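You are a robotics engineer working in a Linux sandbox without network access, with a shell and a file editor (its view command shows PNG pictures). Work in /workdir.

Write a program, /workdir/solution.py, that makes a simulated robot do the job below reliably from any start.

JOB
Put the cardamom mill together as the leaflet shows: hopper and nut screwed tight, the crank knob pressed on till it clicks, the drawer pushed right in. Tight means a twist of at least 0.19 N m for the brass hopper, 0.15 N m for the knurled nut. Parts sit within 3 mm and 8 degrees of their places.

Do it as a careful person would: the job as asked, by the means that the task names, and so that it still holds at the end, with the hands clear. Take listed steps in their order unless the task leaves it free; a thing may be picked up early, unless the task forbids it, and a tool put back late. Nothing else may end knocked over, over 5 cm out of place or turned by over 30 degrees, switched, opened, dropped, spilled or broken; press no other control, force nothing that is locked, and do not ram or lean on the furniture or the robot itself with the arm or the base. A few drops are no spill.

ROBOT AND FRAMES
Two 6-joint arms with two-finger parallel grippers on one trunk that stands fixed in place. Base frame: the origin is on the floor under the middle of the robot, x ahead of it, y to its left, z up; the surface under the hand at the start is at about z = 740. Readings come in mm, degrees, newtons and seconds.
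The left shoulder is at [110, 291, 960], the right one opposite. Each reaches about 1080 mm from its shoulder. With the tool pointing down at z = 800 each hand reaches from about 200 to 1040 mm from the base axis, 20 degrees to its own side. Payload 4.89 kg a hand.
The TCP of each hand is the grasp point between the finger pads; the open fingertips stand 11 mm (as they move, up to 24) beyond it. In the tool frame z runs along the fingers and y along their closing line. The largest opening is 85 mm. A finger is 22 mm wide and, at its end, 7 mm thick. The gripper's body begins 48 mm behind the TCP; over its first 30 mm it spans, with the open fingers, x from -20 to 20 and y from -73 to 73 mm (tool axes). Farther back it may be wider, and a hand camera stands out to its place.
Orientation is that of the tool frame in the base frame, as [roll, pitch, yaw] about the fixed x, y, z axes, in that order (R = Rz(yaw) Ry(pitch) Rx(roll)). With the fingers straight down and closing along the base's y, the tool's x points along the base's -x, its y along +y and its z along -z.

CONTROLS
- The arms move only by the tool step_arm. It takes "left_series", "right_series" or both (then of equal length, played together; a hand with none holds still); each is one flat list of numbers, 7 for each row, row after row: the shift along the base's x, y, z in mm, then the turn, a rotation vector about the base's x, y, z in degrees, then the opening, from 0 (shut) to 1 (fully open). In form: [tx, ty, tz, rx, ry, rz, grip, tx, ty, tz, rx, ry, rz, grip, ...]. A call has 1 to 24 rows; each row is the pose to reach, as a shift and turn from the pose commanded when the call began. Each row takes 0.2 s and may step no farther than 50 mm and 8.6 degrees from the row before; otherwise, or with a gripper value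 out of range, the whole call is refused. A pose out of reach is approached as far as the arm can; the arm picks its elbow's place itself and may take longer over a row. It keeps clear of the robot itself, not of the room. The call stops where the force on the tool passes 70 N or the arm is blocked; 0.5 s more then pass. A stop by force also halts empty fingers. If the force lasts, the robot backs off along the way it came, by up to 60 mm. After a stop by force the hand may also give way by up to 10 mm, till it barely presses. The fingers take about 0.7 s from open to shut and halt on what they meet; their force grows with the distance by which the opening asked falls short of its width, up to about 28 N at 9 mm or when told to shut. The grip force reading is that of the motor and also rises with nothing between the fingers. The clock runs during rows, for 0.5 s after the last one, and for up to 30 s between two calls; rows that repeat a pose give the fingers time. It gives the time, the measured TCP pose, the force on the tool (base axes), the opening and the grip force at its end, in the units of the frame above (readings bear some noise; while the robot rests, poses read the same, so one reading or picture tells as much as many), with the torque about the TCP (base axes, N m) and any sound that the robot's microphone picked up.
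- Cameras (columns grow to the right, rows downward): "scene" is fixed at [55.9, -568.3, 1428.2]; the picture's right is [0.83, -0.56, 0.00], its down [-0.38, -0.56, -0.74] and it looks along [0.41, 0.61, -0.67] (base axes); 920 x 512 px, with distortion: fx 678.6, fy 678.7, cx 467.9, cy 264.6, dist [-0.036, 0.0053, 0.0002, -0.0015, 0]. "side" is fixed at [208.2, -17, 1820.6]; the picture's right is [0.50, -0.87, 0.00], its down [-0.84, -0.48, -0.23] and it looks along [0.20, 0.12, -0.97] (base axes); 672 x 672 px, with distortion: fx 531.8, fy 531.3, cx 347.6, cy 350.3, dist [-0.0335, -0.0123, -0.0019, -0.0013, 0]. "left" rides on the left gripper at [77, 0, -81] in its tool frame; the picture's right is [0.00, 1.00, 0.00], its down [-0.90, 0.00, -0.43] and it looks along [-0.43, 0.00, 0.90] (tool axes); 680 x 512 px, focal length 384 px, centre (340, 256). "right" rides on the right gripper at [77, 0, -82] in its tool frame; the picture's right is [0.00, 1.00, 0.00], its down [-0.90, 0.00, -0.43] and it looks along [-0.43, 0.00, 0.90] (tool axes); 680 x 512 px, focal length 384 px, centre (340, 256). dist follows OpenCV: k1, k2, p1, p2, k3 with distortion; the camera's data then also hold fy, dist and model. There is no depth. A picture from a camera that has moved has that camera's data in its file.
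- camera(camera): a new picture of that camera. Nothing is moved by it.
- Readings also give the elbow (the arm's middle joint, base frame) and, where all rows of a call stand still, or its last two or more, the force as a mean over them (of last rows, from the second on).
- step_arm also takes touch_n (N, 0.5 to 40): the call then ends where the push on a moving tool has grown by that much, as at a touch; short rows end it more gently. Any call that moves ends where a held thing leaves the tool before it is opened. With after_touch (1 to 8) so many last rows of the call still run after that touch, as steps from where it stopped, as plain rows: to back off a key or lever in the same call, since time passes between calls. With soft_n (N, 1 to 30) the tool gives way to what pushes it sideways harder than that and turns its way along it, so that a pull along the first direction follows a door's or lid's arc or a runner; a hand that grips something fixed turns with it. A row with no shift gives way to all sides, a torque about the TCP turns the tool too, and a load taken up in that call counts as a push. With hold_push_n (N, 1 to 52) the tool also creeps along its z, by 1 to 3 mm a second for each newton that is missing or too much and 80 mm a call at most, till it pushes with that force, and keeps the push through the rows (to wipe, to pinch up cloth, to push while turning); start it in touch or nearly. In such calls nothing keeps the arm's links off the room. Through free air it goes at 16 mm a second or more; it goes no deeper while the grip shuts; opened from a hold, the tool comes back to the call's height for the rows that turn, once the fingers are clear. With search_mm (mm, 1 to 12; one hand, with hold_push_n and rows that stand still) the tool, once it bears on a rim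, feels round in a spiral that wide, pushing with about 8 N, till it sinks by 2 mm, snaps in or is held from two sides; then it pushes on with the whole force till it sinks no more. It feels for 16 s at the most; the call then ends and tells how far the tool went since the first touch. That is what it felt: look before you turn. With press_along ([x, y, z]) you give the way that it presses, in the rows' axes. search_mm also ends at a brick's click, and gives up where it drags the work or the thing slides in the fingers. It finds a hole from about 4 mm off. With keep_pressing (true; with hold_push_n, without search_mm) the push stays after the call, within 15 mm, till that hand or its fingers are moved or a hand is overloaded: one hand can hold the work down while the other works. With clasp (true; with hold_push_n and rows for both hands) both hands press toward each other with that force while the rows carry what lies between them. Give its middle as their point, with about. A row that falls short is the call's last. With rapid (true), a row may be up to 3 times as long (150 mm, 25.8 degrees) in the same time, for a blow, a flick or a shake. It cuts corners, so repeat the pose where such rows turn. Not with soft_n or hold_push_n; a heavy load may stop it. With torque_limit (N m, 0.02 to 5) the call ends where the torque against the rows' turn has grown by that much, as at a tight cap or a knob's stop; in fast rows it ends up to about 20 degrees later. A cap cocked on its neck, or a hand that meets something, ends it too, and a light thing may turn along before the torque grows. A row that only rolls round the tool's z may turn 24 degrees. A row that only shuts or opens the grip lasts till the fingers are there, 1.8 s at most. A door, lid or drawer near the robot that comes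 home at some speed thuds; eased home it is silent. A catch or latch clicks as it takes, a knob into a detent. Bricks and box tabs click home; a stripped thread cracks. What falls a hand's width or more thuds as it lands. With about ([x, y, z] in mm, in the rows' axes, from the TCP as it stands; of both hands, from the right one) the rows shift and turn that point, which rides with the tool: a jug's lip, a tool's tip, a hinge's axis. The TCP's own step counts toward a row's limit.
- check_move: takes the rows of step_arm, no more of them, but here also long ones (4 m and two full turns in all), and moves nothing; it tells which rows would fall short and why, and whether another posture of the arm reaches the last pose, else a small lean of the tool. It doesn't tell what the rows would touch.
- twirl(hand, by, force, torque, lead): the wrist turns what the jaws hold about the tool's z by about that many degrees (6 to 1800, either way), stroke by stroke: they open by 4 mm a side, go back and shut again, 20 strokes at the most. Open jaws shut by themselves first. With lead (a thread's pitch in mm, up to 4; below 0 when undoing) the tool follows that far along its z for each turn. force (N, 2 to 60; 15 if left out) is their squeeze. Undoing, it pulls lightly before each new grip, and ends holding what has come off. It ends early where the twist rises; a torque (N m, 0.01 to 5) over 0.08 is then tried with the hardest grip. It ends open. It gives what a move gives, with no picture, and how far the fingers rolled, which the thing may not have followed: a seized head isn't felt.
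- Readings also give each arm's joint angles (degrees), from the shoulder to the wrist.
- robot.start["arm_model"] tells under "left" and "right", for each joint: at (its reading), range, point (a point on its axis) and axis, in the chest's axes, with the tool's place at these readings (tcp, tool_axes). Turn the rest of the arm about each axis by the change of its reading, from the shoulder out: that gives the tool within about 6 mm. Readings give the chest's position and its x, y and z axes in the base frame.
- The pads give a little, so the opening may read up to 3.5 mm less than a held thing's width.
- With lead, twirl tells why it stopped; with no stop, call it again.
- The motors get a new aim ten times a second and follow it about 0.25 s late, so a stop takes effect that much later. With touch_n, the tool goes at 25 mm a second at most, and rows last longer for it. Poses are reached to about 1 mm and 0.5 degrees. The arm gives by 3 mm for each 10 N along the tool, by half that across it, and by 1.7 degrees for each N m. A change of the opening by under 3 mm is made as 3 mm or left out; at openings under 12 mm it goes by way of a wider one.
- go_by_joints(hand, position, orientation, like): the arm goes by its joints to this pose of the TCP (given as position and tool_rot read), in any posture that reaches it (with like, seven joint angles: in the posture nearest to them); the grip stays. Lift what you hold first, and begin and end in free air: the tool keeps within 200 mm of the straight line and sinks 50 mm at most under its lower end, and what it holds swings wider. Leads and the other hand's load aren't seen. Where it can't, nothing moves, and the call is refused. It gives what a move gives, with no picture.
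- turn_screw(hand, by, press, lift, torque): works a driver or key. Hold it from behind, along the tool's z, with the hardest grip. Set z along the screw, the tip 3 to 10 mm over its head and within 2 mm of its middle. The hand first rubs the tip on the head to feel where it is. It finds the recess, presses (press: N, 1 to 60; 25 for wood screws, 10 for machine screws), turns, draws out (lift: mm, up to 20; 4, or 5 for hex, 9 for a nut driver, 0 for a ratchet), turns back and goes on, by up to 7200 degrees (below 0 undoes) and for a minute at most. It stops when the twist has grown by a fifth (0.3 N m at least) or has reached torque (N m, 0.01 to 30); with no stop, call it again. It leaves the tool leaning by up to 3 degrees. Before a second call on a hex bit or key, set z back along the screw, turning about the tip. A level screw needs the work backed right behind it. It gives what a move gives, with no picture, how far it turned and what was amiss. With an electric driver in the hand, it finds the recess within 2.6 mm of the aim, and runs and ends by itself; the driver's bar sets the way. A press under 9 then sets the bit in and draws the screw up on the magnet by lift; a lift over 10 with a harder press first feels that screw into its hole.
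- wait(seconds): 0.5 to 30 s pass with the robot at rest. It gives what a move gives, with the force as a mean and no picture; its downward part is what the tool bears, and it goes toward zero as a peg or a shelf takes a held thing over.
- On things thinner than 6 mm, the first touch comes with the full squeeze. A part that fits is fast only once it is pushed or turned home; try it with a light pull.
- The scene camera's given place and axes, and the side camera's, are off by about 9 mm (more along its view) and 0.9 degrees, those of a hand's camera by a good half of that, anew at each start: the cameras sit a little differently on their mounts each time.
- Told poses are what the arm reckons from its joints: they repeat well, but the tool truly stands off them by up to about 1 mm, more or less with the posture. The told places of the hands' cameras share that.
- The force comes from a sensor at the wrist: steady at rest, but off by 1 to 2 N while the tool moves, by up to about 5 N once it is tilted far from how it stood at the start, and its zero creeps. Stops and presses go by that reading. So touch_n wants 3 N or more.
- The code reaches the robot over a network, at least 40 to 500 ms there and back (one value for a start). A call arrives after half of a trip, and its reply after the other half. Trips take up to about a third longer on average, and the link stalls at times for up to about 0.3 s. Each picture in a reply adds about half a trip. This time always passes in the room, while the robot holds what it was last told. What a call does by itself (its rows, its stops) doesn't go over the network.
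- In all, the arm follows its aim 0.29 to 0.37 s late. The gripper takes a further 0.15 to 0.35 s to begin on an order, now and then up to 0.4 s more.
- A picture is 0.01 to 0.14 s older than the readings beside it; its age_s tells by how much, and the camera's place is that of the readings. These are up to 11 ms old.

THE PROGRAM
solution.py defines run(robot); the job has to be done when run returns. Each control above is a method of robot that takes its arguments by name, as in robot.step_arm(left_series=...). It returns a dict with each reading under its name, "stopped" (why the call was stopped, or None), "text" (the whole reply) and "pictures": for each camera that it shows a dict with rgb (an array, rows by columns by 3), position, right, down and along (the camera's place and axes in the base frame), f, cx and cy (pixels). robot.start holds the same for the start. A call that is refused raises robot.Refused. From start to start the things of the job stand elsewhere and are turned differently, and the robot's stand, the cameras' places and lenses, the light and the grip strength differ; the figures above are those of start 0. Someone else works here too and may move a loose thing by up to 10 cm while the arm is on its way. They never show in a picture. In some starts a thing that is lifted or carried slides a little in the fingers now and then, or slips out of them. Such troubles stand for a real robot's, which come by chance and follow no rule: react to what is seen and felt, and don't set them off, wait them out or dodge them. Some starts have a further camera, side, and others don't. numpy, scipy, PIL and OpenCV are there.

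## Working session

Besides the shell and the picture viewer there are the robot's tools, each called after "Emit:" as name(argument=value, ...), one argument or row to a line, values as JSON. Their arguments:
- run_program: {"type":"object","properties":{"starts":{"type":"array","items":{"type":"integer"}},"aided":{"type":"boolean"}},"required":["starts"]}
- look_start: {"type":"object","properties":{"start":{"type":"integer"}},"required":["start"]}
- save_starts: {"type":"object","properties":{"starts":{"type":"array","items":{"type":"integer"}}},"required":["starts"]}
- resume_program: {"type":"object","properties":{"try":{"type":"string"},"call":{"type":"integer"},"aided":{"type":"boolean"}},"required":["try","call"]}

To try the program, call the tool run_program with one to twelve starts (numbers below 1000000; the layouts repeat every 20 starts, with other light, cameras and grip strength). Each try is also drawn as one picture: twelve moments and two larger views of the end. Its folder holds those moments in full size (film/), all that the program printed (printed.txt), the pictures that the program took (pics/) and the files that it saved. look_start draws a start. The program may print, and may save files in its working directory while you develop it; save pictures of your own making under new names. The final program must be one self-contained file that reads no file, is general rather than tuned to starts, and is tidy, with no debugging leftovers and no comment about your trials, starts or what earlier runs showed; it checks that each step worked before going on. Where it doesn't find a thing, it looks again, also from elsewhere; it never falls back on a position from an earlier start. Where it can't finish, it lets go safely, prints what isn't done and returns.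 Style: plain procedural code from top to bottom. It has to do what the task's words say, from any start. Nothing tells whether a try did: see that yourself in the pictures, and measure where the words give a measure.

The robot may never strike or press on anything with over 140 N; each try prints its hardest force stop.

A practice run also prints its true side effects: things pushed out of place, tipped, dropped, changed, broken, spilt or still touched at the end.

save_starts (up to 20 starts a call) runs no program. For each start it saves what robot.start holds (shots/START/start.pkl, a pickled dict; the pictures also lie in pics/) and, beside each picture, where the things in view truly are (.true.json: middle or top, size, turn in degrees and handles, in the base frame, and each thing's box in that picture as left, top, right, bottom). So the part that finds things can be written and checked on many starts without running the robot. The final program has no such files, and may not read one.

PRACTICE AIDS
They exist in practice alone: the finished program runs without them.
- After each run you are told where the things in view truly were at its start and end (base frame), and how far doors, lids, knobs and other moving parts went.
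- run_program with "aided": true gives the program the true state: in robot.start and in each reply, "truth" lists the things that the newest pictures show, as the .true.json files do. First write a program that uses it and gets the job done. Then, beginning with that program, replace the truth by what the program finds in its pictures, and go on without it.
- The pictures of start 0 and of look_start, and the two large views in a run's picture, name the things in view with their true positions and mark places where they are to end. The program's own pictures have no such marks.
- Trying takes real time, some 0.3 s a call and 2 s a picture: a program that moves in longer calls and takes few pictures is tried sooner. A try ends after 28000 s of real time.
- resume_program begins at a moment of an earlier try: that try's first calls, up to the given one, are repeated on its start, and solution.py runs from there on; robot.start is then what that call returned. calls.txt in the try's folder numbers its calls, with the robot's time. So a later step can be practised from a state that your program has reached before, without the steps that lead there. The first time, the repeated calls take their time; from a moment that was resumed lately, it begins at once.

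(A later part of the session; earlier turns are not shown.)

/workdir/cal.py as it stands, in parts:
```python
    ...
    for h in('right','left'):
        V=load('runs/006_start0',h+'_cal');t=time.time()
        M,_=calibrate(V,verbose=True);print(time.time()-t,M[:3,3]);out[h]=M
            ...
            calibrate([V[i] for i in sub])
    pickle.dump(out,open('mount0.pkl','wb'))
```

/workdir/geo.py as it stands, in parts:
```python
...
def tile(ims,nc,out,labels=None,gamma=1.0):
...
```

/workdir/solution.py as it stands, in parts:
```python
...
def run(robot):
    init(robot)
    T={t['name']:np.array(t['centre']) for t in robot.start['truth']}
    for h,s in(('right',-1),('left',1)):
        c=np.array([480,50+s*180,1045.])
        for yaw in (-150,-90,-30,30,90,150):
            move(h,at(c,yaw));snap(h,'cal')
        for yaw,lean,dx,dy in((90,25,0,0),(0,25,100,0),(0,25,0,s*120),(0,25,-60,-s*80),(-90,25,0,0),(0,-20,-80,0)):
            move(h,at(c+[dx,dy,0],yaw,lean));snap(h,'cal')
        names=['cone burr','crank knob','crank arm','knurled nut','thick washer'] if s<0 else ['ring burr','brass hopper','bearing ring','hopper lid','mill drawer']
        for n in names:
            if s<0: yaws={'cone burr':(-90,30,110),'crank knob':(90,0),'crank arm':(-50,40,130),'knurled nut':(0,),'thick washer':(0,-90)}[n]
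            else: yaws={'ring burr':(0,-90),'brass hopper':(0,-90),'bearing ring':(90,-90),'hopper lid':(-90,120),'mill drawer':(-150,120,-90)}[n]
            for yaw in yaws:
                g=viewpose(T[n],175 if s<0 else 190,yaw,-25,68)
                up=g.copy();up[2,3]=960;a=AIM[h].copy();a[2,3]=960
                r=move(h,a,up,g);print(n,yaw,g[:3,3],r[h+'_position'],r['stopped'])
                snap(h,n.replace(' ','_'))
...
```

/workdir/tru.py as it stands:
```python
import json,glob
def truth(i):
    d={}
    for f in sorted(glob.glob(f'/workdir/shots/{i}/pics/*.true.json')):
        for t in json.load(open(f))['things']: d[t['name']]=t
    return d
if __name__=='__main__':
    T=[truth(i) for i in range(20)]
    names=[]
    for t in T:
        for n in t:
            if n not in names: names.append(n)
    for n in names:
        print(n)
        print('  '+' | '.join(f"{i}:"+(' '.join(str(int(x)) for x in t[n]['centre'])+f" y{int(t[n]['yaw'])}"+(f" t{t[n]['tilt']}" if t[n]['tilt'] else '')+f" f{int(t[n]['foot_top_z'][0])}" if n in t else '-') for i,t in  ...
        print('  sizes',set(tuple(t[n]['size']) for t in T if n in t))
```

View /workdir/v/a.png

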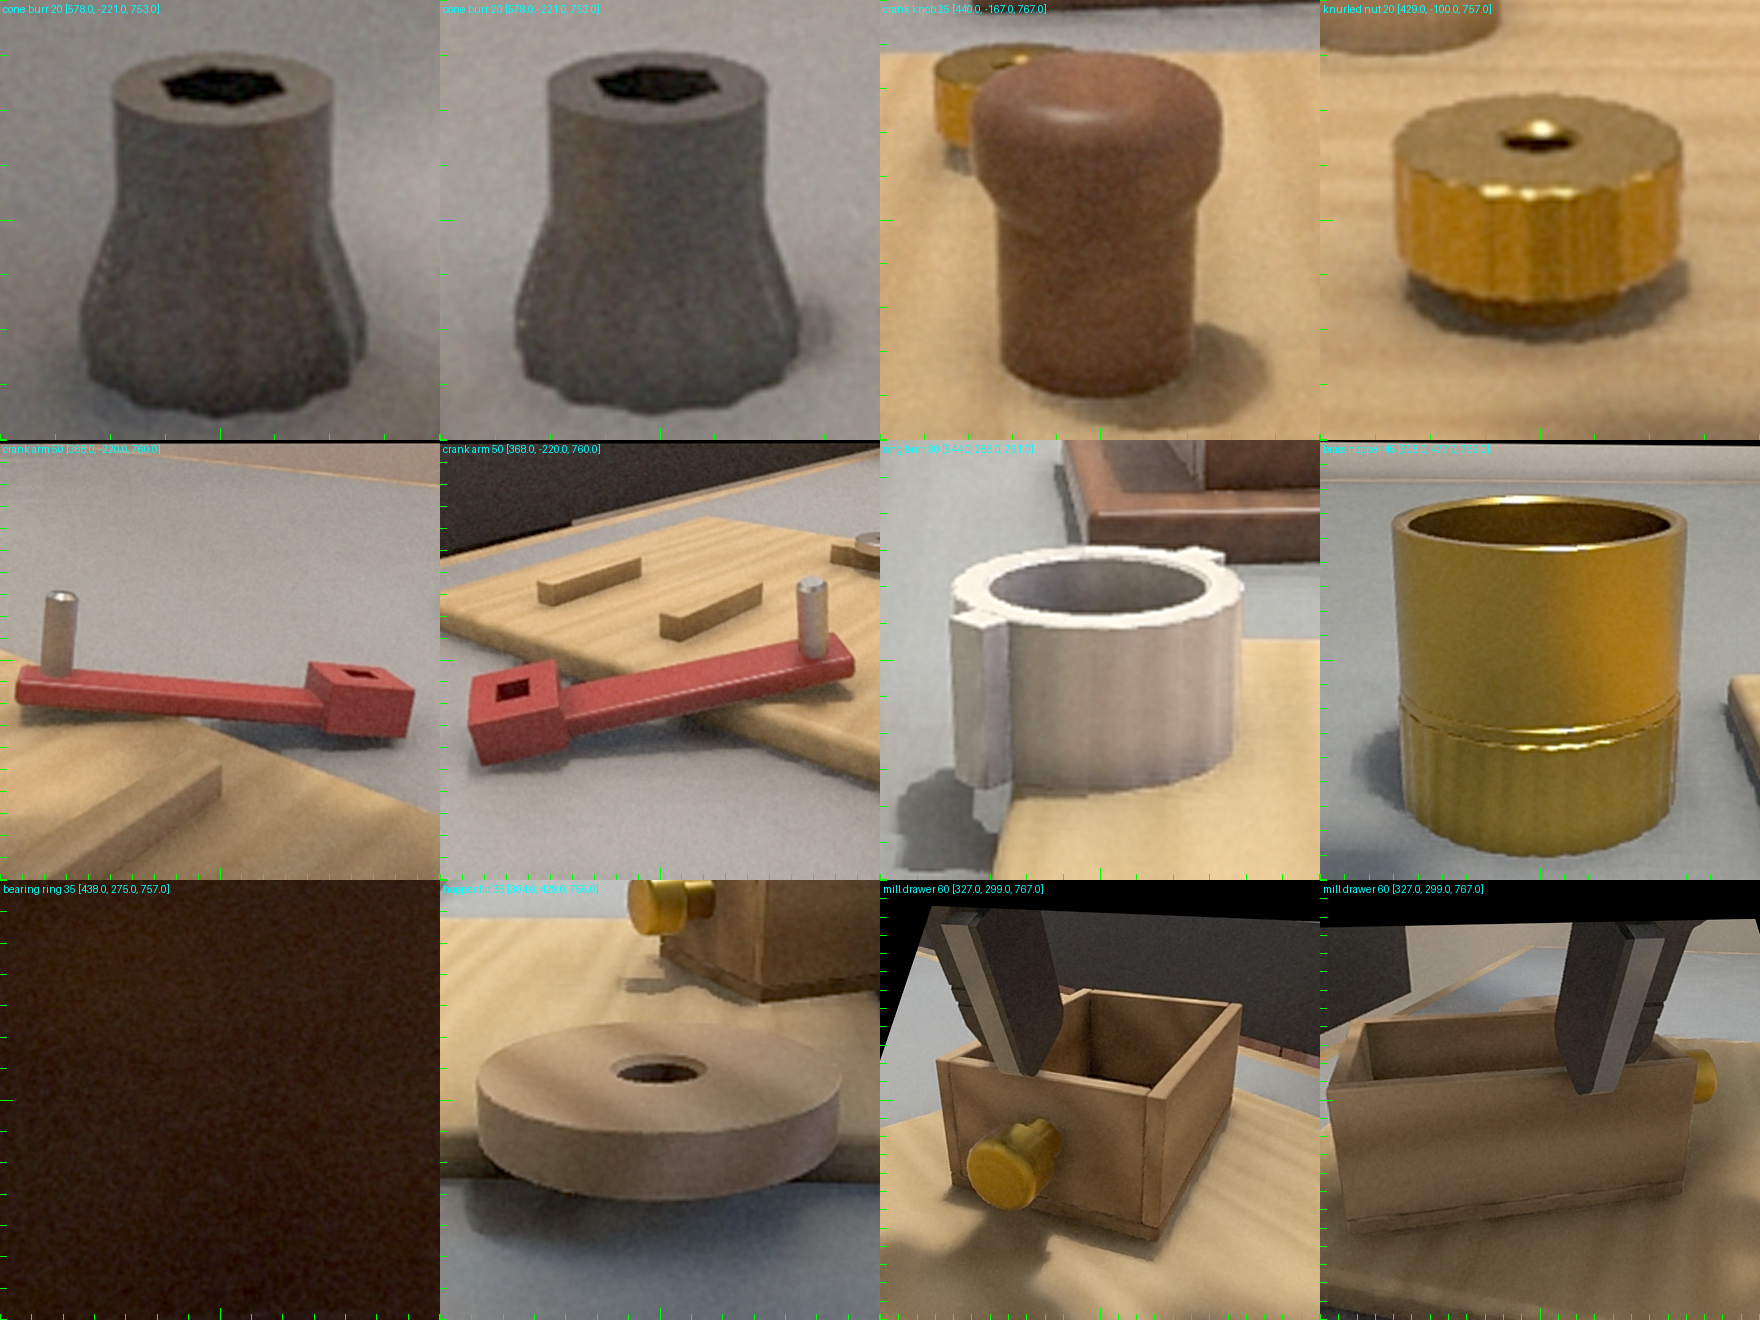

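View /workdir/v/b.png

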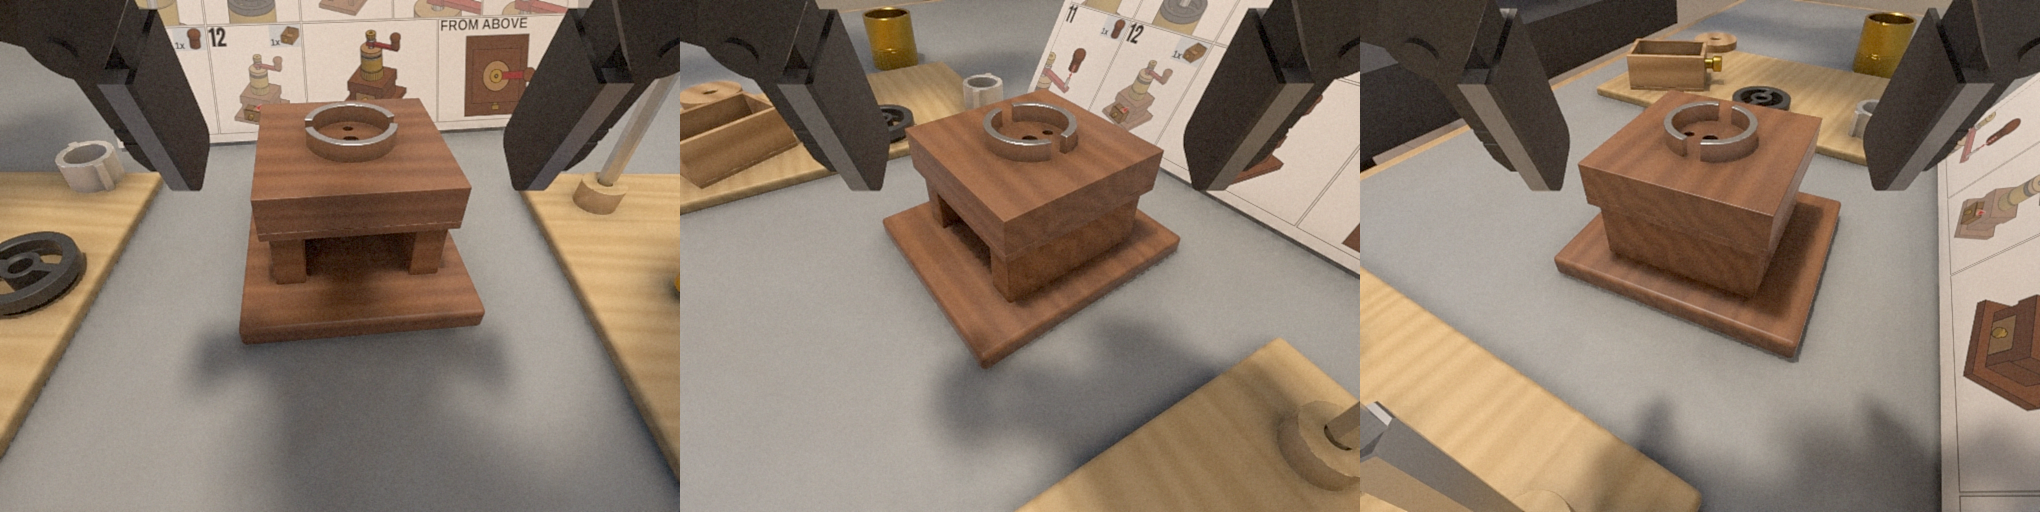

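```bash
cd /workdir; mkdir -p src; cat > src/a_geom.py <<'E'
# ---------------------------------------------------------------- geometry

X, Y, Z = np.eye(3)
DOWN = np.diag([-1.0, 1.0, -1.0])


def rot(vector):
    return Rotation.from_rotvec(vector, degrees=True).as_matrix()


def rotvec(R):
    return Rotation.from_matrix(R).as_rotvec(degrees=True)


def norm(v):
    return np.linalg.norm(v, axis=-1)


def unit(v):
    v = np.asarray(v, float)
    return v / np.maximum(norm(v), 1e-9)[..., None]


def frame(p=(0, 0, 0), R=np.eye(3)):
    T = np.eye(4)
    T[:3, :3], T[:3, 3] = R, p
    return T


def shift(x=0.0, y=0.0, z=0.0):
    return frame([x, y, z])


def turn(axis, degrees):
    return frame(R=rot(axis * degrees))


def inv(T):
    return frame(-T[:3, :3].T @ T[:3, 3], T[:3, :3].T)


def apply(T, points):
    return np.asarray(points) @ T[:3, :3].T + T[:3, 3]


def swing(a, b):
    """The shortest rotation vector that takes direction a to direction b."""
    c = np.cross(a, b)
    return unit(c) * np.degrees(np.arctan2(norm(c), a @ b))


def heading(v):
    return float(np.degrees(np.arctan2(v[1], v[0])))


def wrap(degrees, period=360.0):
    return (degrees + period / 2) % period - period / 2


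def tilt(T):
    return float(np.degrees(np.arccos(np.clip(T[2, 2], -1, 1))))
E
cat > src/b_shape.py <<'E'
# ---------------------------------------------------------------- shapes

def lathe(profile, place=np.eye(4)):
    """A solid of revolution from a closed, anticlockwise (radius, height) outline."""
    profile = np.array(profile, float)
    low = profile[:, 1].min() - 1
    cells = np.round((profile - [0, low]) * 10).astype(np.int32)
    section = np.zeros((cells[:, 1].max() + 11, cells[:, 0].max() + 11), np.uint8)
    cv2.fillPoly(section, [cells], 1)
    both = np.hstack([section[:, ::-1], section])
    depth = cv2.distanceTransform(both, cv2.DIST_L2, 3) - cv2.distanceTransform(1 - both, cv2.DIST_L2, 3)
    return dict(profile=profile, low=low, depth=depth[:, section.shape[1]:] / 10, place=place, hole=False)


def prism(outline, low, high, hole=False):
    """An upright solid, or a hole, from a convex, anticlockwise (x, y) outline."""
    return dict(outline=np.array(outline, float), low=low, high=high, hole=hole)


def box(x0, x1, y0, y1, z0, z1, hole=False):
    return prism([(x0, y0), (x1, y0), (x1, y1), (x0, y1)], z0, z1, hole)


def hexagon(flats, low, high, hole=False):
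    angles = np.radians(np.arange(30, 390, 60))
    return prism(np.c_[np.cos(angles), np.sin(angles)] * flats / np.sqrt(3), low, high, hole)


def depth_in(solids, points):
    """About how far each point lies inside the solids; below 0 outside."""
    total = np.full(len(points), -9.0)
    for s in solids:
        if "profile" in s:
            p = apply(inv(s["place"]), points)
            rows, columns = s["depth"].shape
            i = np.clip(np.round((p[:, 2] - s["low"]) * 10), 0, rows - 1).astype(int)
            j = np.clip(np.round(np.hypot(p[:, 0], p[:, 1]) * 10), 0, columns - 1).astype(int)
            d = s["depth"][i, j]
        else:
            inward = unit(np.roll(s["outline"], -1, 0) - s["outline"]) @ [[0, 1], [-1, 0]]
            d = (inward @ points[:, :2].T - (inward * s["outline"]).sum(1)[:, None]).min(0)
            d = np.minimum(d, np.minimum(points[:, 2] - s["low"], s["high"] - points[:, 2]))
        total = np.minimum(total, -d) if s["hole"] else np.maximum(total, d)
    return total


def stations(a, b, gap):
    n = max(1, round(norm(b - a) / gap))
    return a + (b - a) * ((np.arange(n) + 0.5) / n)[:, None]


def shape(solids, gap=1.5):
    """Points along the sharp edges of the solids, and along their round sides for the outline."""
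    curves, sides = [], []
    for s in solids:
        if "profile" in s:
            outline, R = s["profile"], s["place"][:3, :3]
            for before, (r, z), after in zip(np.roll(outline, 1, 0), outline, np.roll(outline, -1, 0)):
                way = unit(after - (r, z))
                if r > 0 and unit((r, z) - before) @ way < 0.8:
                    a = np.linspace(0, 2 * np.pi, max(12, int(6.3 * r / gap)), endpoint=False)
                    ring = np.c_[np.cos(a), np.sin(a), 0 * a]
                    curves.append((apply(s["place"], ring * r + Z * z), np.cross(Z, ring) @ R.T))
                if way[1] > 0.3:
                    sides += [[*apply(s["place"], Z * h), *R[:, 2], radius, *way]
                              for radius, h in stations(np.array([r, z]), after, gap)]
        else:
            low, high = (np.c_[s["outline"], np.full(len(s["outline"]), z)] for z in (s["low"], s["high"]))
            for a, b in [*zip(low, np.roll(low, 1, 0)), *zip(high, np.roll(high, 1, 0)), *zip(low, high)]:
                points = stations(a, b, gap)
                curves.append((points, np.tile(unit(b - a), (len(points), 1))))
    points, tangents = (np.vstack(part) for part in zip(*curves))
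    curve = np.concatenate([[k] * len(c[0]) for k, c in enumerate(curves)])  # DEV
    u = unit(np.cross(tangents, [0.31, 0.52, 0.79]))
    v = np.cross(tangents, u)
    filled = sum((depth_in(solids, points + 0.7 * (np.cos(a) * u + np.sin(a) * v)) > 0).astype(int)
                 for a in np.linspace(0, 2 * np.pi, 24, endpoint=False))
    sharp = (abs(filled - 12) > 1) & (filled > 2) & (filled < 21)
    low, high = points[sharp].min(0), points[sharp].max(0)
    return dict(solids=solids, points=points[sharp], tangents=tangents[sharp], sides=np.reshape(sides, (-1, 9)),
                curve=curve[sharp],  # DEV
                middle=(low + high) / 2, reach=norm(high - low) / 2)


def outline_points(model, eye):
    """Edge and outline points, with their tangents, for an eye in the model's own frame."""
    centre, axis, (radius, outward, upward) = model["sides"][:, :3], model["sides"][:, 3:6], model["sides"][:, 6:].T
    along = ((eye - centre) * axis).sum(1)
    across = eye - centre - axis * along[:, None]
    cosine = (radius + outward / upward * along) / np.maximum(norm(across), 1e-6)
    ok = abs(cosine) < 0.95
    sine = np.sqrt(1 - np.minimum(cosine ** 2, 1))
    points, tangents = [model["points"]], [model["tangents"]]
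    for sign in (1, -1):
        out = unit(across) * cosine[:, None] + sign * np.cross(axis, unit(across)) * sine[:, None]
        points.append((centre + out * radius[:, None])[ok])
        tangents.append((out * outward[:, None] + axis * upward[:, None])[ok])
    return np.vstack(points), np.vstack(tangents)


def hidden(model, pose, points, eye):
    """Which points the model, standing at pose, hides from the eye."""
    points, eye = apply(inv(pose), points), apply(inv(pose), eye)
    way = unit(eye - points)
    nearest = ((model["middle"] - points) * way).sum(1)
    near = norm(points + way * nearest[:, None] - model["middle"]) < model["reach"]
    start = np.maximum(nearest - model["reach"], 0.6)[near]
    steps = start[:, None] + np.linspace(0, 1, 36) ** 1.4 * (nearest[near] + model["reach"] - start)[:, None]
    probes = points[near, None] + way[near, None] * steps[..., None]
    result = np.zeros(len(points), bool)
    result[near] = (depth_in(model["solids"], probes.reshape(-1, 3)) > 0.22).reshape(steps.shape).any(1)
    return result
E
cat > src/c_models.py <<'E'
def tube(inner, outer, low, high, place=np.eye(4)):
    return lathe([(inner, low), (outer, low), (outer, high), (inner, high)], place)


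FORWARD = shift(0, -40, 17) @ turn(X, 90)
SHAPES = {
    "cabinet": shape([box(-65, 65, -75, 75, 0, 12), box(-44, 44, -44, 46, 12, 49), box(-50, 50, -45, 52, 49, 76),
                      box(-29, 29, -46, 36, 12, 49, hole=True), tube(20, 24, 76, 86),
                      box(-26, 26, -4, 4, 76, 88, hole=True), dict(tube(0, 4.5, 49, 76), hole=True)], 3),
    "shaft": shape([tube(0, 4, 0, 18), hexagon(10, 18, 103), box(-3.5, 3.5, -3.5, 3.5, 103, 113), tube(0, 3, 113, 129.5)], 1.2),
    "cone burr": shape([lathe([(0, 0), (13, 0), (13, 4), (10, 15), (10, 26), (0, 26)]), hexagon(10.8, 0, 26, hole=True)], 1),
    "ring burr": shape([tube(14.5, 19.3, 0, 22), box(18, 24, -2.5, 2.5, 0, 22), box(-24, -18, -2.5, 2.5, 0, 22)]),
    "hopper": shape([lathe([(24.5, 0), (28.8, 0), (28.8, 20), (28.5, 22), (28.5, 58), (25.5, 58), (25.5, 26), (15, 26), (15, 22), (24.5, 22)])], 2),
    "bearing ring": shape([lathe([(22, 0), (25, 0), (25, 5), (28.5, 5), (28.5, 14), (22, 14)]), tube(6.5, 10, 0, 14),
                           box(9, 23, -3, 3, 5, 14), box(-23, -9, -3, 3, 5, 14)], 2),
    "lid": shape([lathe([(6.5, 0), (28.5, 0), (28.5, 10), (7.8, 10), (6.5, 8.7)])], 2),
    "crank": shape([box(-10, 10, -10, 10, 0, 10), box(10, 78, -7, 7, 0, 6), tube(0, 3.5, 6, 24, shift(70)),
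                    box(-4, 4, -4, 4, 0, 10, hole=True)]),
    "washer": shape([tube(3.8, 11, 0, 4)], 1),
    "nut": shape([lathe([(3.3, 0), (8, 0), (8, 4), (12.8, 4), (12.8, 15), (3.3, 15)])], 1),
    "knob": shape([lathe([(3.5, 0), (11, 0), (11, 18), (14, 24), (14, 29), (12.8, 32), (10, 34), (0, 34), (0, 20), (3.5, 20)])], 1.2),
    "drawer": shape([box(-28, 28, -40, 40, 0, 35), box(-24, 24, -35, 36, 3, 35, hole=True),
                     lathe([(0, 0), (5, 0), (5, 9), (8, 9), (8, 18), (0, 18)], FORWARD)], 2.5),
}
E
cat > src/d_fit.py <<'E'
# ---------------------------------------------------------------- fitting a shape to pictures

def project(view, points):
    p = apply(inv(view["camera"]), points)
    return p[..., :2] / np.maximum(p[..., 2:], 1.0) * view["f"] + view["centre"]


def sample(image, pixels):
    pixels = pixels.astype(np.float32)
    return cv2.remap(image, pixels[..., 0], pixels[..., 1], cv2.INTER_CUBIC, borderMode=cv2.BORDER_REPLICATE)


def in_sight(view, points, others=()):
    """Which points lie in the picture and are hidden neither by the fingers nor by the other things."""
    height, width = view["fingers"].shape
    u, v = project(view, points).T
    ok = (u > 4) & (u < width - 5) & (v > 4) & (v < height - 5)
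    distance = apply(inv(view["camera"]), points)[:, 2]
    ok[ok] = distance[ok] < view["fingers"][v[ok].astype(int), u[ok].astype(int)]
    for model, pose in others:
        ok[ok] = ~hidden(model, pose, points[ok], view["camera"][:3, 3])
    return ok


def visible_edges(model, pose, view, others=()):
    eye = view["camera"][:3, 3]
    points, tangents = outline_points(model, apply(inv(pose), eye))
    world = apply(pose, points)
    ok = abs((unit(eye - world) * (tangents @ pose[:3, :3].T)).sum(1)) < 0.97
    ok[ok] = in_sight(view, world[ok], [(model, pose), *others])
    view["ids"] = np.r_[model["curve"], np.full(len(points) - len(model["curve"]), -1)][ok]  # DEV
    return points[ok], tangents[ok]


def nearest_edges(view, points, tangents, spread):
    """For each point: the edge's normal in the picture, the way to the best edge along it, and its clarity."""
    pixels = project(view, points)
    along = unit(project(view, points + 0.1 * tangents) - pixels)
    normal = along @ [[0, 1], [-1, 0]]
    steps = np.arange(-np.ceil(2 * spread + 1), np.ceil(2 * spread + 1) + 0.1, 0.5)
    line = pixels[:, None] + normal[:, None] * steps[:, None]
    strips = [sample(view["image"], line + k * along[:, None]) for k in (-2, -1, 0, 1, 2)]
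    mean = sum(strips) / 5
    slope = norm(mean[:, 2:] - mean[:, :-2])
    lengthwise = norm(strips[4] + strips[3] - strips[1] - strips[0])[:, 2:-2] / 6
    left, middle, right = slope[:, :-2], slope[:, 1:-1], slope[:, 2:]
    offset = steps[2:-2] + np.clip(0.25 * (left - right) / np.minimum(left - 2 * middle + right, -1e-9), -0.25, 0.25)
    clarity = middle ** 2 / (middle ** 2 + (2 * lengthwise) ** 2 + view["grain"] ** 2)
    merit = ((middle >= left) & (middle > right)) * clarity * middle ** 0.4 * np.exp(-0.5 * (offset / spread) ** 2)
    best = np.arange(len(points)), merit.argmax(1)
    return normal, offset[best], clarity[best] * (merit[best] > 0)


def fit(model, pose, views, slack=(5, 5, 5, 10, 10, 10), spreads=(4, 3, 2, 1.5, 1, 1, 0.8, 0.8), others=(), prior=None):
    """Moves the model until its edges lie on those in the views. Slack is how far (mm, degrees) it may
    be from the prior pose. Gives the pose and the share of its visible edges that the views confirm."""
    prior = pose if prior is None else prior
    stiffness = 1 / np.array(slack, float) ** 2
    score, edges = 0.0, []
    for k, spread in enumerate(spreads):
        if k % 4 == 0:
            edges = [(view, *visible_edges(model, pose, view, others)) for view in views]
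            edges = [e for e in edges if len(e[1]) > 5]
        if not edges:
            return pose, 0.0
        middle = apply(pose, model["middle"])
        rows, misses, clarities = [], [], []
        for view, points, tangents in edges:
            world = apply(pose, points)
            normal, offset, clarity = nearest_edges(view, world, tangents @ pose[:3, :3].T, spread)
            p = apply(inv(view["camera"]), world)
            pull = np.c_[normal, -(normal * p[:, :2]).sum(1) / p[:, 2]] * (view["f"] / p[:, 2:])
            pull = pull @ view["camera"][:3, :3].T
            rows.append(np.c_[pull, np.radians(np.cross(world - middle, pull))])
            misses.append(offset)
            clarities.append(clarity)
        J, miss, clarity = np.vstack(rows), np.concatenate(misses), np.concatenate(clarities)
        drift = np.r_[middle - apply(prior, model["middle"]), rotvec(pose[:3, :3] @ prior[:3, :3].T)]
        step = np.zeros(6)
        for _ in range(3):
            weight = clarity / (1 + ((miss - J @ step) / spread) ** 2) ** 2 / (spread ** 2 + 1)
            step = np.linalg.solve(J.T @ (J * weight[:, None]) + np.diag(stiffness + 1e-3),
                                   J.T @ (weight * miss) - stiffness * drift)
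        pose = frame(middle + step[:3], rot(step[3:])) @ frame(-middle) @ pose
        score = float(np.mean(clarity * np.exp(-0.5 * ((miss - J @ step) / 0.7) ** 2)))
    return pose, score


def finger_reach(opening):
    """How far the fingertips stand beyond the TCP at this opening."""
    return float(np.interp(opening, [0, 20, 40, 60, 72, 85], [24, 23.6, 22, 18.6, 15.6, 11]))


def finger_depths(mount, f, centre, size, opening):
    """For each pixel of a hand's camera, the depth beyond which the fingers hide things."""
    depths = np.full(size, 1e4, np.float32)
    view = dict(camera=mount, f=f, centre=centre)
    tip, gap = finger_reach(opening), opening / 2
    for sign in (1, -1):
        for y0, y1, z0, z1, half in ((-0.5, 9, tip - 39, tip + 0.7, 11.7), (6, 15, tip - 39, tip - 6, 9),
                                     (2, 34, tip - 62, tip - 34, 15)):
            corners = [(x, sign * (gap + y), z) for x in (-half, half) for y in (y0, y1) for z in (z0, z1)]
            cv2.fillConvexPoly(depths, cv2.convexHull(np.round(project(view, corners)).astype(np.int32)), 0.0)
    return depths


def make_view(picture, tool_pose, mount, opening):
    image = np.sqrt(cv2.GaussianBlur(picture["rgb"].astype(np.float32), (0, 0), 0.6) + 6)
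    centre = np.array([picture["cx"], picture["cy"]]) - 0.5
    return dict(rgb=picture["rgb"], image=image, f=picture["f"], centre=centre, tool=tool_pose, camera=tool_pose @ mount,
                grain=2.5 * float(np.median(norm(image[::3, 1:] - image[::3, :-1]))),
                fingers=finger_depths(mount, picture["f"], centre, image.shape[:2], opening))
E
cat > dev.py <<'E'
import glob,pickle,os,time,json
import numpy as np, cv2
from scipy.spatial.transform import Rotation
from geo import tile
from tru import truth
np.set_printoptions(precision=2,suppress=True,linewidth=200)
for f in sorted(glob.glob('/workdir/src/*.py')): exec(compile(open(f).read(),f,'exec'))
NAMES={'cabinet':'mill cabinet','shaft':'mill shaft','cone burr':'cone burr','ring burr':'ring burr','hopper':'brass hopper','bearing ring':'bearing ring','lid':'hopper lid','crank':'crank arm','washer':'thick washer','nut':'knurled nut','knob':'crank knob','drawer':'mill drawer'}
def load(d,pat='*'): return [pickle.load(open(f,'rb')) for f in sorted(glob.glob(f'{d}/v*{pat}*.pkl'))]
def overlay(v,items,c=None,half=None,n=440,dots=True):
    m,T=items[0]
    if c is None: c=apply(T,m['middle'])
    if half is None: half=m['reach']*1.05
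    C=v['camera'];a=unit(c-C[:3,3]);r=unit(np.cross(C[:3,1],a))*-1;d=np.cross(a,r)
    g=np.linspace(-half,half,n);P=c+g[None,:,None]*r+g[:,None,None]*d
    uv=project(v,P).astype(np.float32)
    im=cv2.remap(v['rgb'],uv[...,0],uv[...,1],cv2.INTER_CUBIC)
    im=(255*(im/255.)**0.75).astype(np.uint8)
    if dots:
      for k,(m,T) in enumerate(items):
        p,t=visible_edges(m,T,v,[x for j,x in enumerate(items) if j!=k]);w=apply(T,p)-C[:3,3]
        w=w*(norm(c-C[:3,3])/(w@a))[:,None]
        for x,y in zip((w@r+half)/(2*half)*(n-1),(w@d+half)/(2*half)*(n-1)):
            cv2.circle(im,(int(round(x*8)),int(round(y*8))),8,[(0,255,0),(255,0,255),(0,255,255),(255,255,0)][k%4],-1,cv2.LINE_AA,3)
    return im
def curve_offsets(m,T,V):
    acc={}
    for v in V:
        p,t=visible_edges(m,T,v);ids=v['ids']
        if len(p)<3: continue
        w=apply(T,p);nrm,off,cl=nearest_edges(v,w,t@T[:3,:3].T,2.0)
        for k in set(ids):
            if k<0: continue
            s=ids==k;tt=m['tangents'][m['curve']==k];pp=m['points'][m['curve']==k]
            if np.ptp(tt,axis=0).max()>0.1:
                ax=unit(np.cross(tt[0],tt[1]));ax=ax*np.sign(ax.sum());u=np.cross(t[s],unit(np.cross(tt[0],tt[1])));b=np.tile(ax,(s.sum(),1));lab=f'circle r={norm(pp[0]-pp.mean(0)):.1f} at {pp.mean(0)} (dr,dax)'
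            else:
                i=[j for j in range(3) if j!=abs(tt[0]).argmax()]
                if abs(tt[0]).max()<0.99: u=np.tile(np.cross(tt[0],Z)*np.sign(np.cross(tt[0],Z)@pp[0]),(s.sum(),1));b=np.tile(Z,(s.sum(),1));lab=f'line at {pp.mean(0)} (out,z)'
                else: u=np.tile(np.eye(3)[i[0]],(s.sum(),1));b=np.tile(np.eye(3)[i[1]],(s.sum(),1));lab=f'line at {pp.mean(0)} (d{"xyz"[i[0]]},d{"xyz"[i[1]]})'
            J=np.c_[[((project(v,apply(T,p[s]+0.1*d))-project(v,w[s]))*nrm[s]).sum(1)*10 for d in(u,b)]].T
            acc.setdefault(lab,[]).append(np.c_[J,off[s],cl[s]])
    for lab,a in acc.items():
        a=np.vstack(a);x=np.zeros(2)
        for sc in(3,2,1,1,.6,.6):
            wt=a[:,3]/(1+((a[:,2]-a[:,:2]@x)/sc)**2)**2;H=a[:,:2].T@(a[:,:2]*wt[:,None])+np.eye(2)*.3
            x=np.linalg.solve(H,a[:,:2].T@(wt*a[:,2]))
        sd=np.sqrt(np.diag(np.linalg.inv(H)))
        if sd.max()<0.5: print('   ',lab,x,'n',len(a),'inl %.2f'%wt.mean())
E
cat > t1.py <<'E'
from dev import *
import sys
M=pickle.load(open('mount0.pkl','rb'));T0=truth(0)
ALL=[dict(make_view(v,v['tool'],M[v['hand']],v['opening']),name=v['name']) for v in load('runs/006_start0') if v['name'] not in('gripper','fingers')]
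for f in sorted(glob.glob('runs/003_start0/*.pkl')):
    p,(t,R),_=pickle.load(open(f,'rb'));n=os.path.basename(f)[:-4].rsplit('_',1)[0]
    h='left' if n in('ring_burr','brass_hopper','bearing_ring','hopper_lid','mill_drawer') else 'right'
    if n!='mill_drawer': ALL.append(dict(make_view(p,frame(t,R),M[h],85),name=n if n!='mill_cabinet' else 'cab'))
ims=[]
for n in sys.argv[2:]:
    t=T0[NAMES[n]];m=SHAPES[n]
    if n=='drawer': t['centre']=[327,299,767]
    R=rot(Z*t['yaw'])
    if n=='crank': R=R@rot(Y*-11)
    P=frame(np.array(t['centre'])-R@m['middle'],R)
    V=[v for v in ALL if v['name']==(NAMES[n].replace(' ','_') if n!='cabinet' else 'cab')]
    if n=='bearing ring': V=V[1:]
    if n=='drawer': V+=[ALL[k] for k in (-1,)][:0]
    t0=time.time();Q,s=fit(m,P,V,(3,3,3,.1,.1,5) if n!='crank' else (3,3,3,8,8,8),spreads=(5,4,3,3,2,2,1.5,1,1,1,.8,.8))
    print(n,len(V),'score %.2f'%s,apply(Q,m['middle']),t['centre'],'yaw %.1f tilt %.1f'%(heading(Q[:3,0]),tilt(Q)),'%.2fs'%(time.time()-t0),'z0 %.1f'%Q[2,3])
    if sys.argv[1]=='c': curve_offsets(m,Q,V)
    ims+=[overlay(v,[(m,Q)]) for v in (V[-4:] if len(V)>3 else (V*4)[:4])]
tile(ims,4,'v/a.png')
E
python3 t1.py c "cone burr" knob nut washer
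```

```text
cone burr 5 score 0.55 [ 577.58 -220.74  752.83] [578.0, -221.0, 753.0] yaw -50.6 tilt 0.0 0.08s z0 739.8
    circle r=13.0 at [-0.  0.  0.] (dr,dax) [0.16 0.29] n 184 inl 0.30
    circle r=10.0 at [ 0.  0. 26.] (dr,dax) [-0.16  0.02] n 315 inl 0.46
    line at [ 5.4 -0.  26. ] (dx,dz) [-0.22 -0.14] n 30 inl 0.69
    line at [ 2.7   4.68 26.  ] (out,z) [-0.23 -0.  ] n 30 inl 0.60
    line at [-2.7   4.68 26.  ] (out,z) [-0.25  0.07] n 30 inl 0.49
    line at [-5.4 -0.  26. ] (dx,dz) [0.06 0.44] n 30 inl 0.53
    line at [-2.7  -4.68 26.  ] (out,z) [-0.09  0.34] n 30 inl 0.39
    line at [ 2.7  -4.68 26.  ] (out,z) [-0.22 -0.13] n 30 inl 0.59
    line at [ 5.4   3.12 13.  ] (dx,dy) [-0.29 -0.56] n 15 inl 0.20
    line at [-0.   -6.24 13.  ] (dx,dy) [-0.32 -0.3 ] n 4 inl 0.36
    line at [ 5.4  -3.12 13.  ] (dx,dy) [-0.11  0.68] n 5 inl 0.28
knob 4 score 0.31 [ 439.31 -166.81  765.5 ] [440.0, -167.0, 767.0] yaw 90.2 tilt 0.0 0.03s z0 755.5
    circle r=11.0 at [-0.  0.  0.] (dr,dax) [0.1  0.03] n 91 inl 0.16
nut 3 score 0.54 [428.27 -99.74 757.38] [429.0, -100.0, 757.0] yaw 13.0 tilt 0.0 0.05s z0 749.9
    circle r=12.8 at [-0. -0.  4.] (dr,dax) [-0.24  1.12] n 83 inl 0.42
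    circle r=12.8 at [-0. -0. 15.] (dr,dax) [-0.08  0.05] n 240 inl 0.47
    circle r=3.3 at [-0. -0. 15.] (dr,dax) [0.4  0.45] n 60 inl 0.46
washer 4 score 0.61 [364.52 -82.92 759.8 ] [365.0, -83.0, 760.0] yaw -90.0 tilt 0.0 0.05s z0 757.8
    circle r=11.0 at [-0. -0.  0.] (dr,dax) [-0.2  -0.04] n 129 inl 0.47
    circle r=11.0 at [-0. -0.  4.] (dr,dax) [-0.16 -0.1 ] n 276 inl 0.48
    circle r=3.8 at [-0. -0.  4.] (dr,dax) [-0.    0.13] n 92 inl 0.45
    circle r=3.8 at [-0. -0.  0.] (dr,dax) [0.02 0.28] n 31 inl 0.25
```

View /workdir/v/a.png

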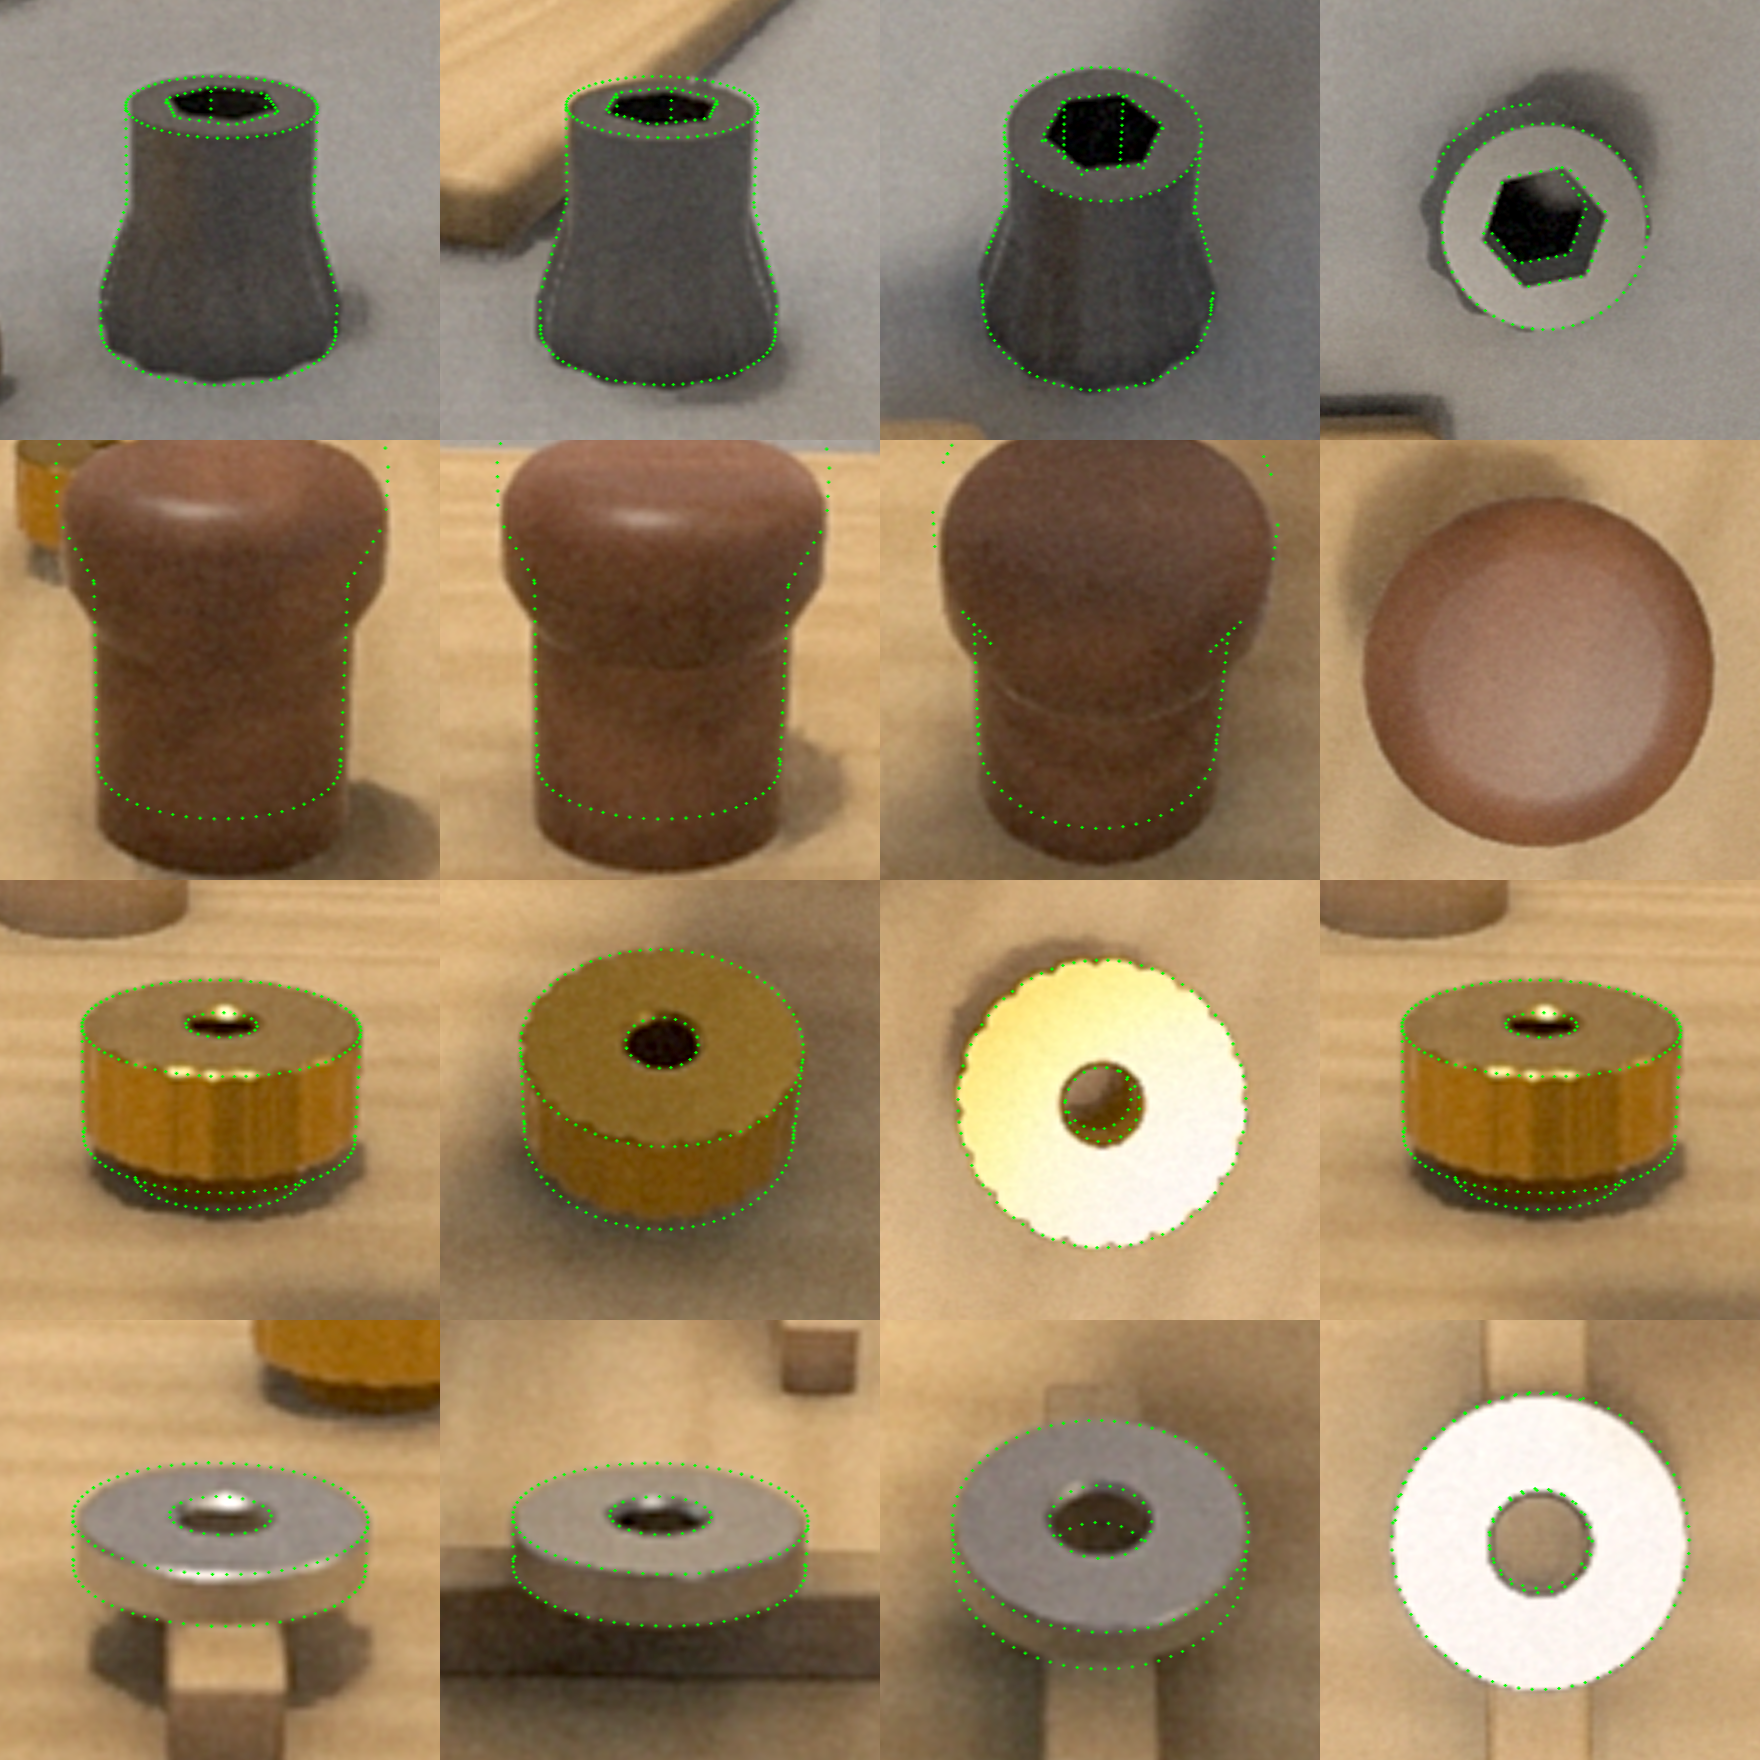

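```bash
cd /workdir; python3 - <<'E'
s=open('src/b_shape.py').read()
s=s.replace("curves, sides = [], []","curves, sides, rounds = [], [], [np.zeros((0, 12))]")
s=s.replace("""                way = unit(after - (r, z))
                if r > 0 and unit((r, z) - before) @ way < 0.8:
                    a = np.linspace(0, 2 * np.pi, max(12, int(6.3 * r / gap)), endpoint=False)
                    ring = np.c_[np.cos(a), np.sin(a), 0 * a]
                    curves.append((apply(s["place"], ring * r + Z * z), np.cross(Z, ring) @ R.T))
""","""                came, way = unit((r, z) - before), unit(after - (r, z))
                a = np.linspace(0, 2 * np.pi, max(12, int(6.3 * r / gap)), endpoint=False)
                ring = np.c_[np.cos(a), np.sin(a), 0 * a]
                circle = apply(s["place"], ring * r + Z * z), np.cross(Z, ring) @ R.T
                if r > 0 and came @ way < 0.75:
                    curves.append(circle)
                elif r > 0 and came[0] * way[1] > came[1] * way[0]:
                    rounds.append(np.hstack([*circle, *((ring * d[1] - Z * d[0]) @ R.T for d in (came, way))]))
""")
s=s.replace("""    low, high = points[sharp].min(0), points[sharp].max(0)
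""","""    rounds = np.vstack(rounds)
    corners = np.vstack([points[sharp], rounds[:, :3]])
    low, high = corners.min(0), corners.max(0)
""")
s=s.replace("middle=(low + high) / 2,","rounds=rounds, corners=corners, middle=(low + high) / 2,")
s=s.replace("""    points, tangents = [model["points"]], [model["tangents"]]
""","""    rounds = model["rounds"]
    rim = ((eye - rounds[:, :3]) * rounds[:, 6:9]).sum(1) * ((eye - rounds[:, :3]) * rounds[:, 9:]).sum(1) < 0
    points, tangents = [model["points"], rounds[rim, :3]], [model["tangents"], rounds[rim, 3:6]]
""")
open('src/b_shape.py','w').write(s)
s=open('src/d_fit.py').read()
s=s.replace("""    mean = sum(strips) / 5
    slope = norm(mean[:, 2:] - mean[:, :-2])
    lengthwise = norm(strips[4] + strips[3] - strips[1] - strips[0])[:, 2:-2] / 6
""","""    mean = sum(strips) / 5
    light = 2 * np.sqrt(np.maximum(mean.mean((1, 2)), 0) + 6)[:, None]
    slope = norm(mean[:, 2:] - mean[:, :-2]) / light
    lengthwise = norm(strips[4] + strips[3] - strips[1] - strips[0])[:, 2:-2] / 6 / light
""")
s=s.replace("""    image = np.sqrt(cv2.GaussianBlur(picture["rgb"].astype(np.float32), (0, 0), 0.6) + 6)
""","""    image = cv2.GaussianBlur(picture["rgb"].astype(np.float32), (0, 0), 0.6)
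""")
s=s.replace("norm(image[::3, 1:] - image[::3, :-1])","norm(np.diff(np.sqrt(image[::3] + 6), axis=1))")
open('src/d_fit.py','w').write(s)
s=open('src/c_models.py').read()
s=s.replace("(3.3, 0), (8, 0), (8, 4), (12.8, 4), (12.8, 15), (3.3, 15)","(3.4, 0), (9, 0), (9, 5), (12.8, 5), (12.8, 15), (4, 15), (3.4, 14.4)").replace("hexagon(10.8","hexagon(10.6")
open('src/c_models.py','w').write(s)
E
python3 t1.py c knob crank "ring burr" hopper
```

```text
knob 4 score 0.63 [ 439.65 -166.78  766.96] [440.0, -167.0, 767.0] yaw 90.0 tilt 0.0 0.04s z0 750.0
    circle r=11.0 at [-0.  0.  0.] (dr,dax) [0.2  0.05] n 90 inl 0.68
crank 5 score 0.47 [ 367.77 -219.44  760.5 ] [368.0, -220.0, 760.0] yaw 47.3 tilt 11.3 0.12s z0 744.5
    line at [-0. 10.  0.] (dy,dz) [-0.52 -1.63] n 43 inl 0.58
    line at [-10.  -0.  10.] (dx,dz) [ 0.04 -0.31] n 56 inl 0.71
    line at [  0. -10.  10.] (dy,dz) [0.02 0.12] n 65 inl 0.57
    line at [10.  0. 10.] (dx,dz) [-0.19  0.4 ] n 65 inl 0.53
    line at [-0. 10. 10.] (dy,dz) [-0.34 -0.14] n 54 inl 0.50
    line at [ 10. -10.   5.] (dx,dy) [0.22 0.37] n 20 inl 0.31
    line at [10. 10.  5.] (dx,dy) [-0.15 -0.1 ] n 33 inl 0.36
    line at [-10.  10.   5.] (dx,dy) [ 0.3 -0.2] n 22 inl 0.63
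    line at [44.  7.  0.] (dy,dz) [-0.46 -0.03] n 176 inl 0.40
    line at [10.  0.  6.] (dx,dz) [-0.8  -2.15] n 27 inl 0.31
    line at [44. -7.  6.] (dy,dz) [ 0.13 -0.34] n 215 inl 0.38
    line at [78. -0.  6.] (dx,dz) [0.07 0.25] n 38 inl 0.41
    line at [44.  7.  6.] (dy,dz) [-0.   -0.45] n 219 inl 0.31
    line at [78.  7.  3.] (dx,dy) [-0.05 -0.83] n 13 inl 0.59
    line at [10.  7.  3.] (dx,dy) [-0.72 -0.44] n 10 inl 0.21
    circle r=3.5 at [70.  0.  6.] (dr,dax) [-0.39  0.56] n 39 inl 0.32
    circle r=3.5 at [70.  0. 24.] (dr,dax) [-0.03 -0.11] n 68 inl 0.27
    line at [-4. -0. 10.] (dx,dz) [0.18 0.3 ] n 23 inl 0.62
    line at [ 0. -4. 10.] (dy,dz) [0.16 0.38] n 25 inl 0.59
    line at [ 4.  0. 10.] (dx,dz) [-0.32  0.44] n 25 inl 0.64
    line at [-0.  4. 10.] (dy,dz) [-0.55  0.33] n 23 inl 0.63
    line at [-4. -4.  5.] (dx,dy) [0.55 0.15] n 11 inl 0.26
    line at [-10. -10.   5.] (dx,dy) [ 0.3 -0. ] n 22 inl 0.59
    line at [  0. -10.   0.] (dy,dz) [-0.55 -1.02] n 14 inl 0.34
ring burr 4 score 0.64 [543.94 286.37 760.98] [544.0, 286.0, 761.0] yaw -132.7 tilt 0.0 0.08s z0 750.0
    circle r=19.0 at [ 0.26 -0.    0.  ] (dr,dax) [-0.74 -0.23] n 85 inl 0.45
    circle r=19.0 at [ 0.26 -0.   22.  ] (dr,dax) [0.1  0.02] n 296 inl 0.45
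    circle r=14.5 at [-0. -0. 22.] (dr,dax) [-0.   -0.15] n 240 inl 0.55
    line at [21.75 -2.5  22.  ] (dy,dz) [ 0.04 -0.07] n 12 inl 0.66
    line at [24. -0. 22.] (dx,dz) [-0.26 -0.27] n 12 inl 0.70
    line at [21.75  2.5  22.  ] (dy,dz) [0.71 0.2 ] n 12 inl 0.52
    line at [24.  -2.5 11. ] (dx,dy) [-0.51  0.34] n 32 inl 0.67
    line at [-24.   0.  22.] (dx,dz) [ 0.23 -0.05] n 12 inl 0.81
    line at [-21.75  -2.5   22.  ] (dy,dz) [-1.01 -0.02] n 12 inl 0.57
    line at [-21.75   2.5   22.  ] (dy,dz) [0.08 0.08] n 12 inl 0.72
    line at [-24.   -2.5  11. ] (dx,dy) [ 0.2  -0.35] n 25 inl 0.20
    line at [-24.    2.5  11. ] (dx,dy) [0.05 0.02] n 20 inl 0.79
    circle r=14.5 at [-0. -0.  0.] (dr,dax) [0.04 0.72] n 72 inl 0.74
hopper 4 score 0.62 [508.26 477.18 769.03] [508.0, 477.0, 769.0] yaw -60.0 tilt 0.0 0.09s z0 740.0
    circle r=28.8 at [-0. -0.  0.] (dr,dax) [0.18 0.31] n 129 inl 0.61
    circle r=28.5 at [-0. -0. 58.] (dr,dax) [-0.12  0.  ] n 313 inl 0.47
    circle r=25.5 at [-0. -0. 58.] (dr,dax) [-0.08 -0.07] n 282 inl 0.29
    circle r=25.5 at [-0. -0. 26.] (dr,dax) [ 0.1  -0.22] n 103 inl 0.45
    circle r=15.0 at [ 0.  0. 26.] (dr,dax) [ 0.76 -1.22] n 58 inl 0.46
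    circle r=15.0 at [ 0.  0. 22.] (dr,dax) [ 1.06 -0.78] n 51 inl 0.26
```

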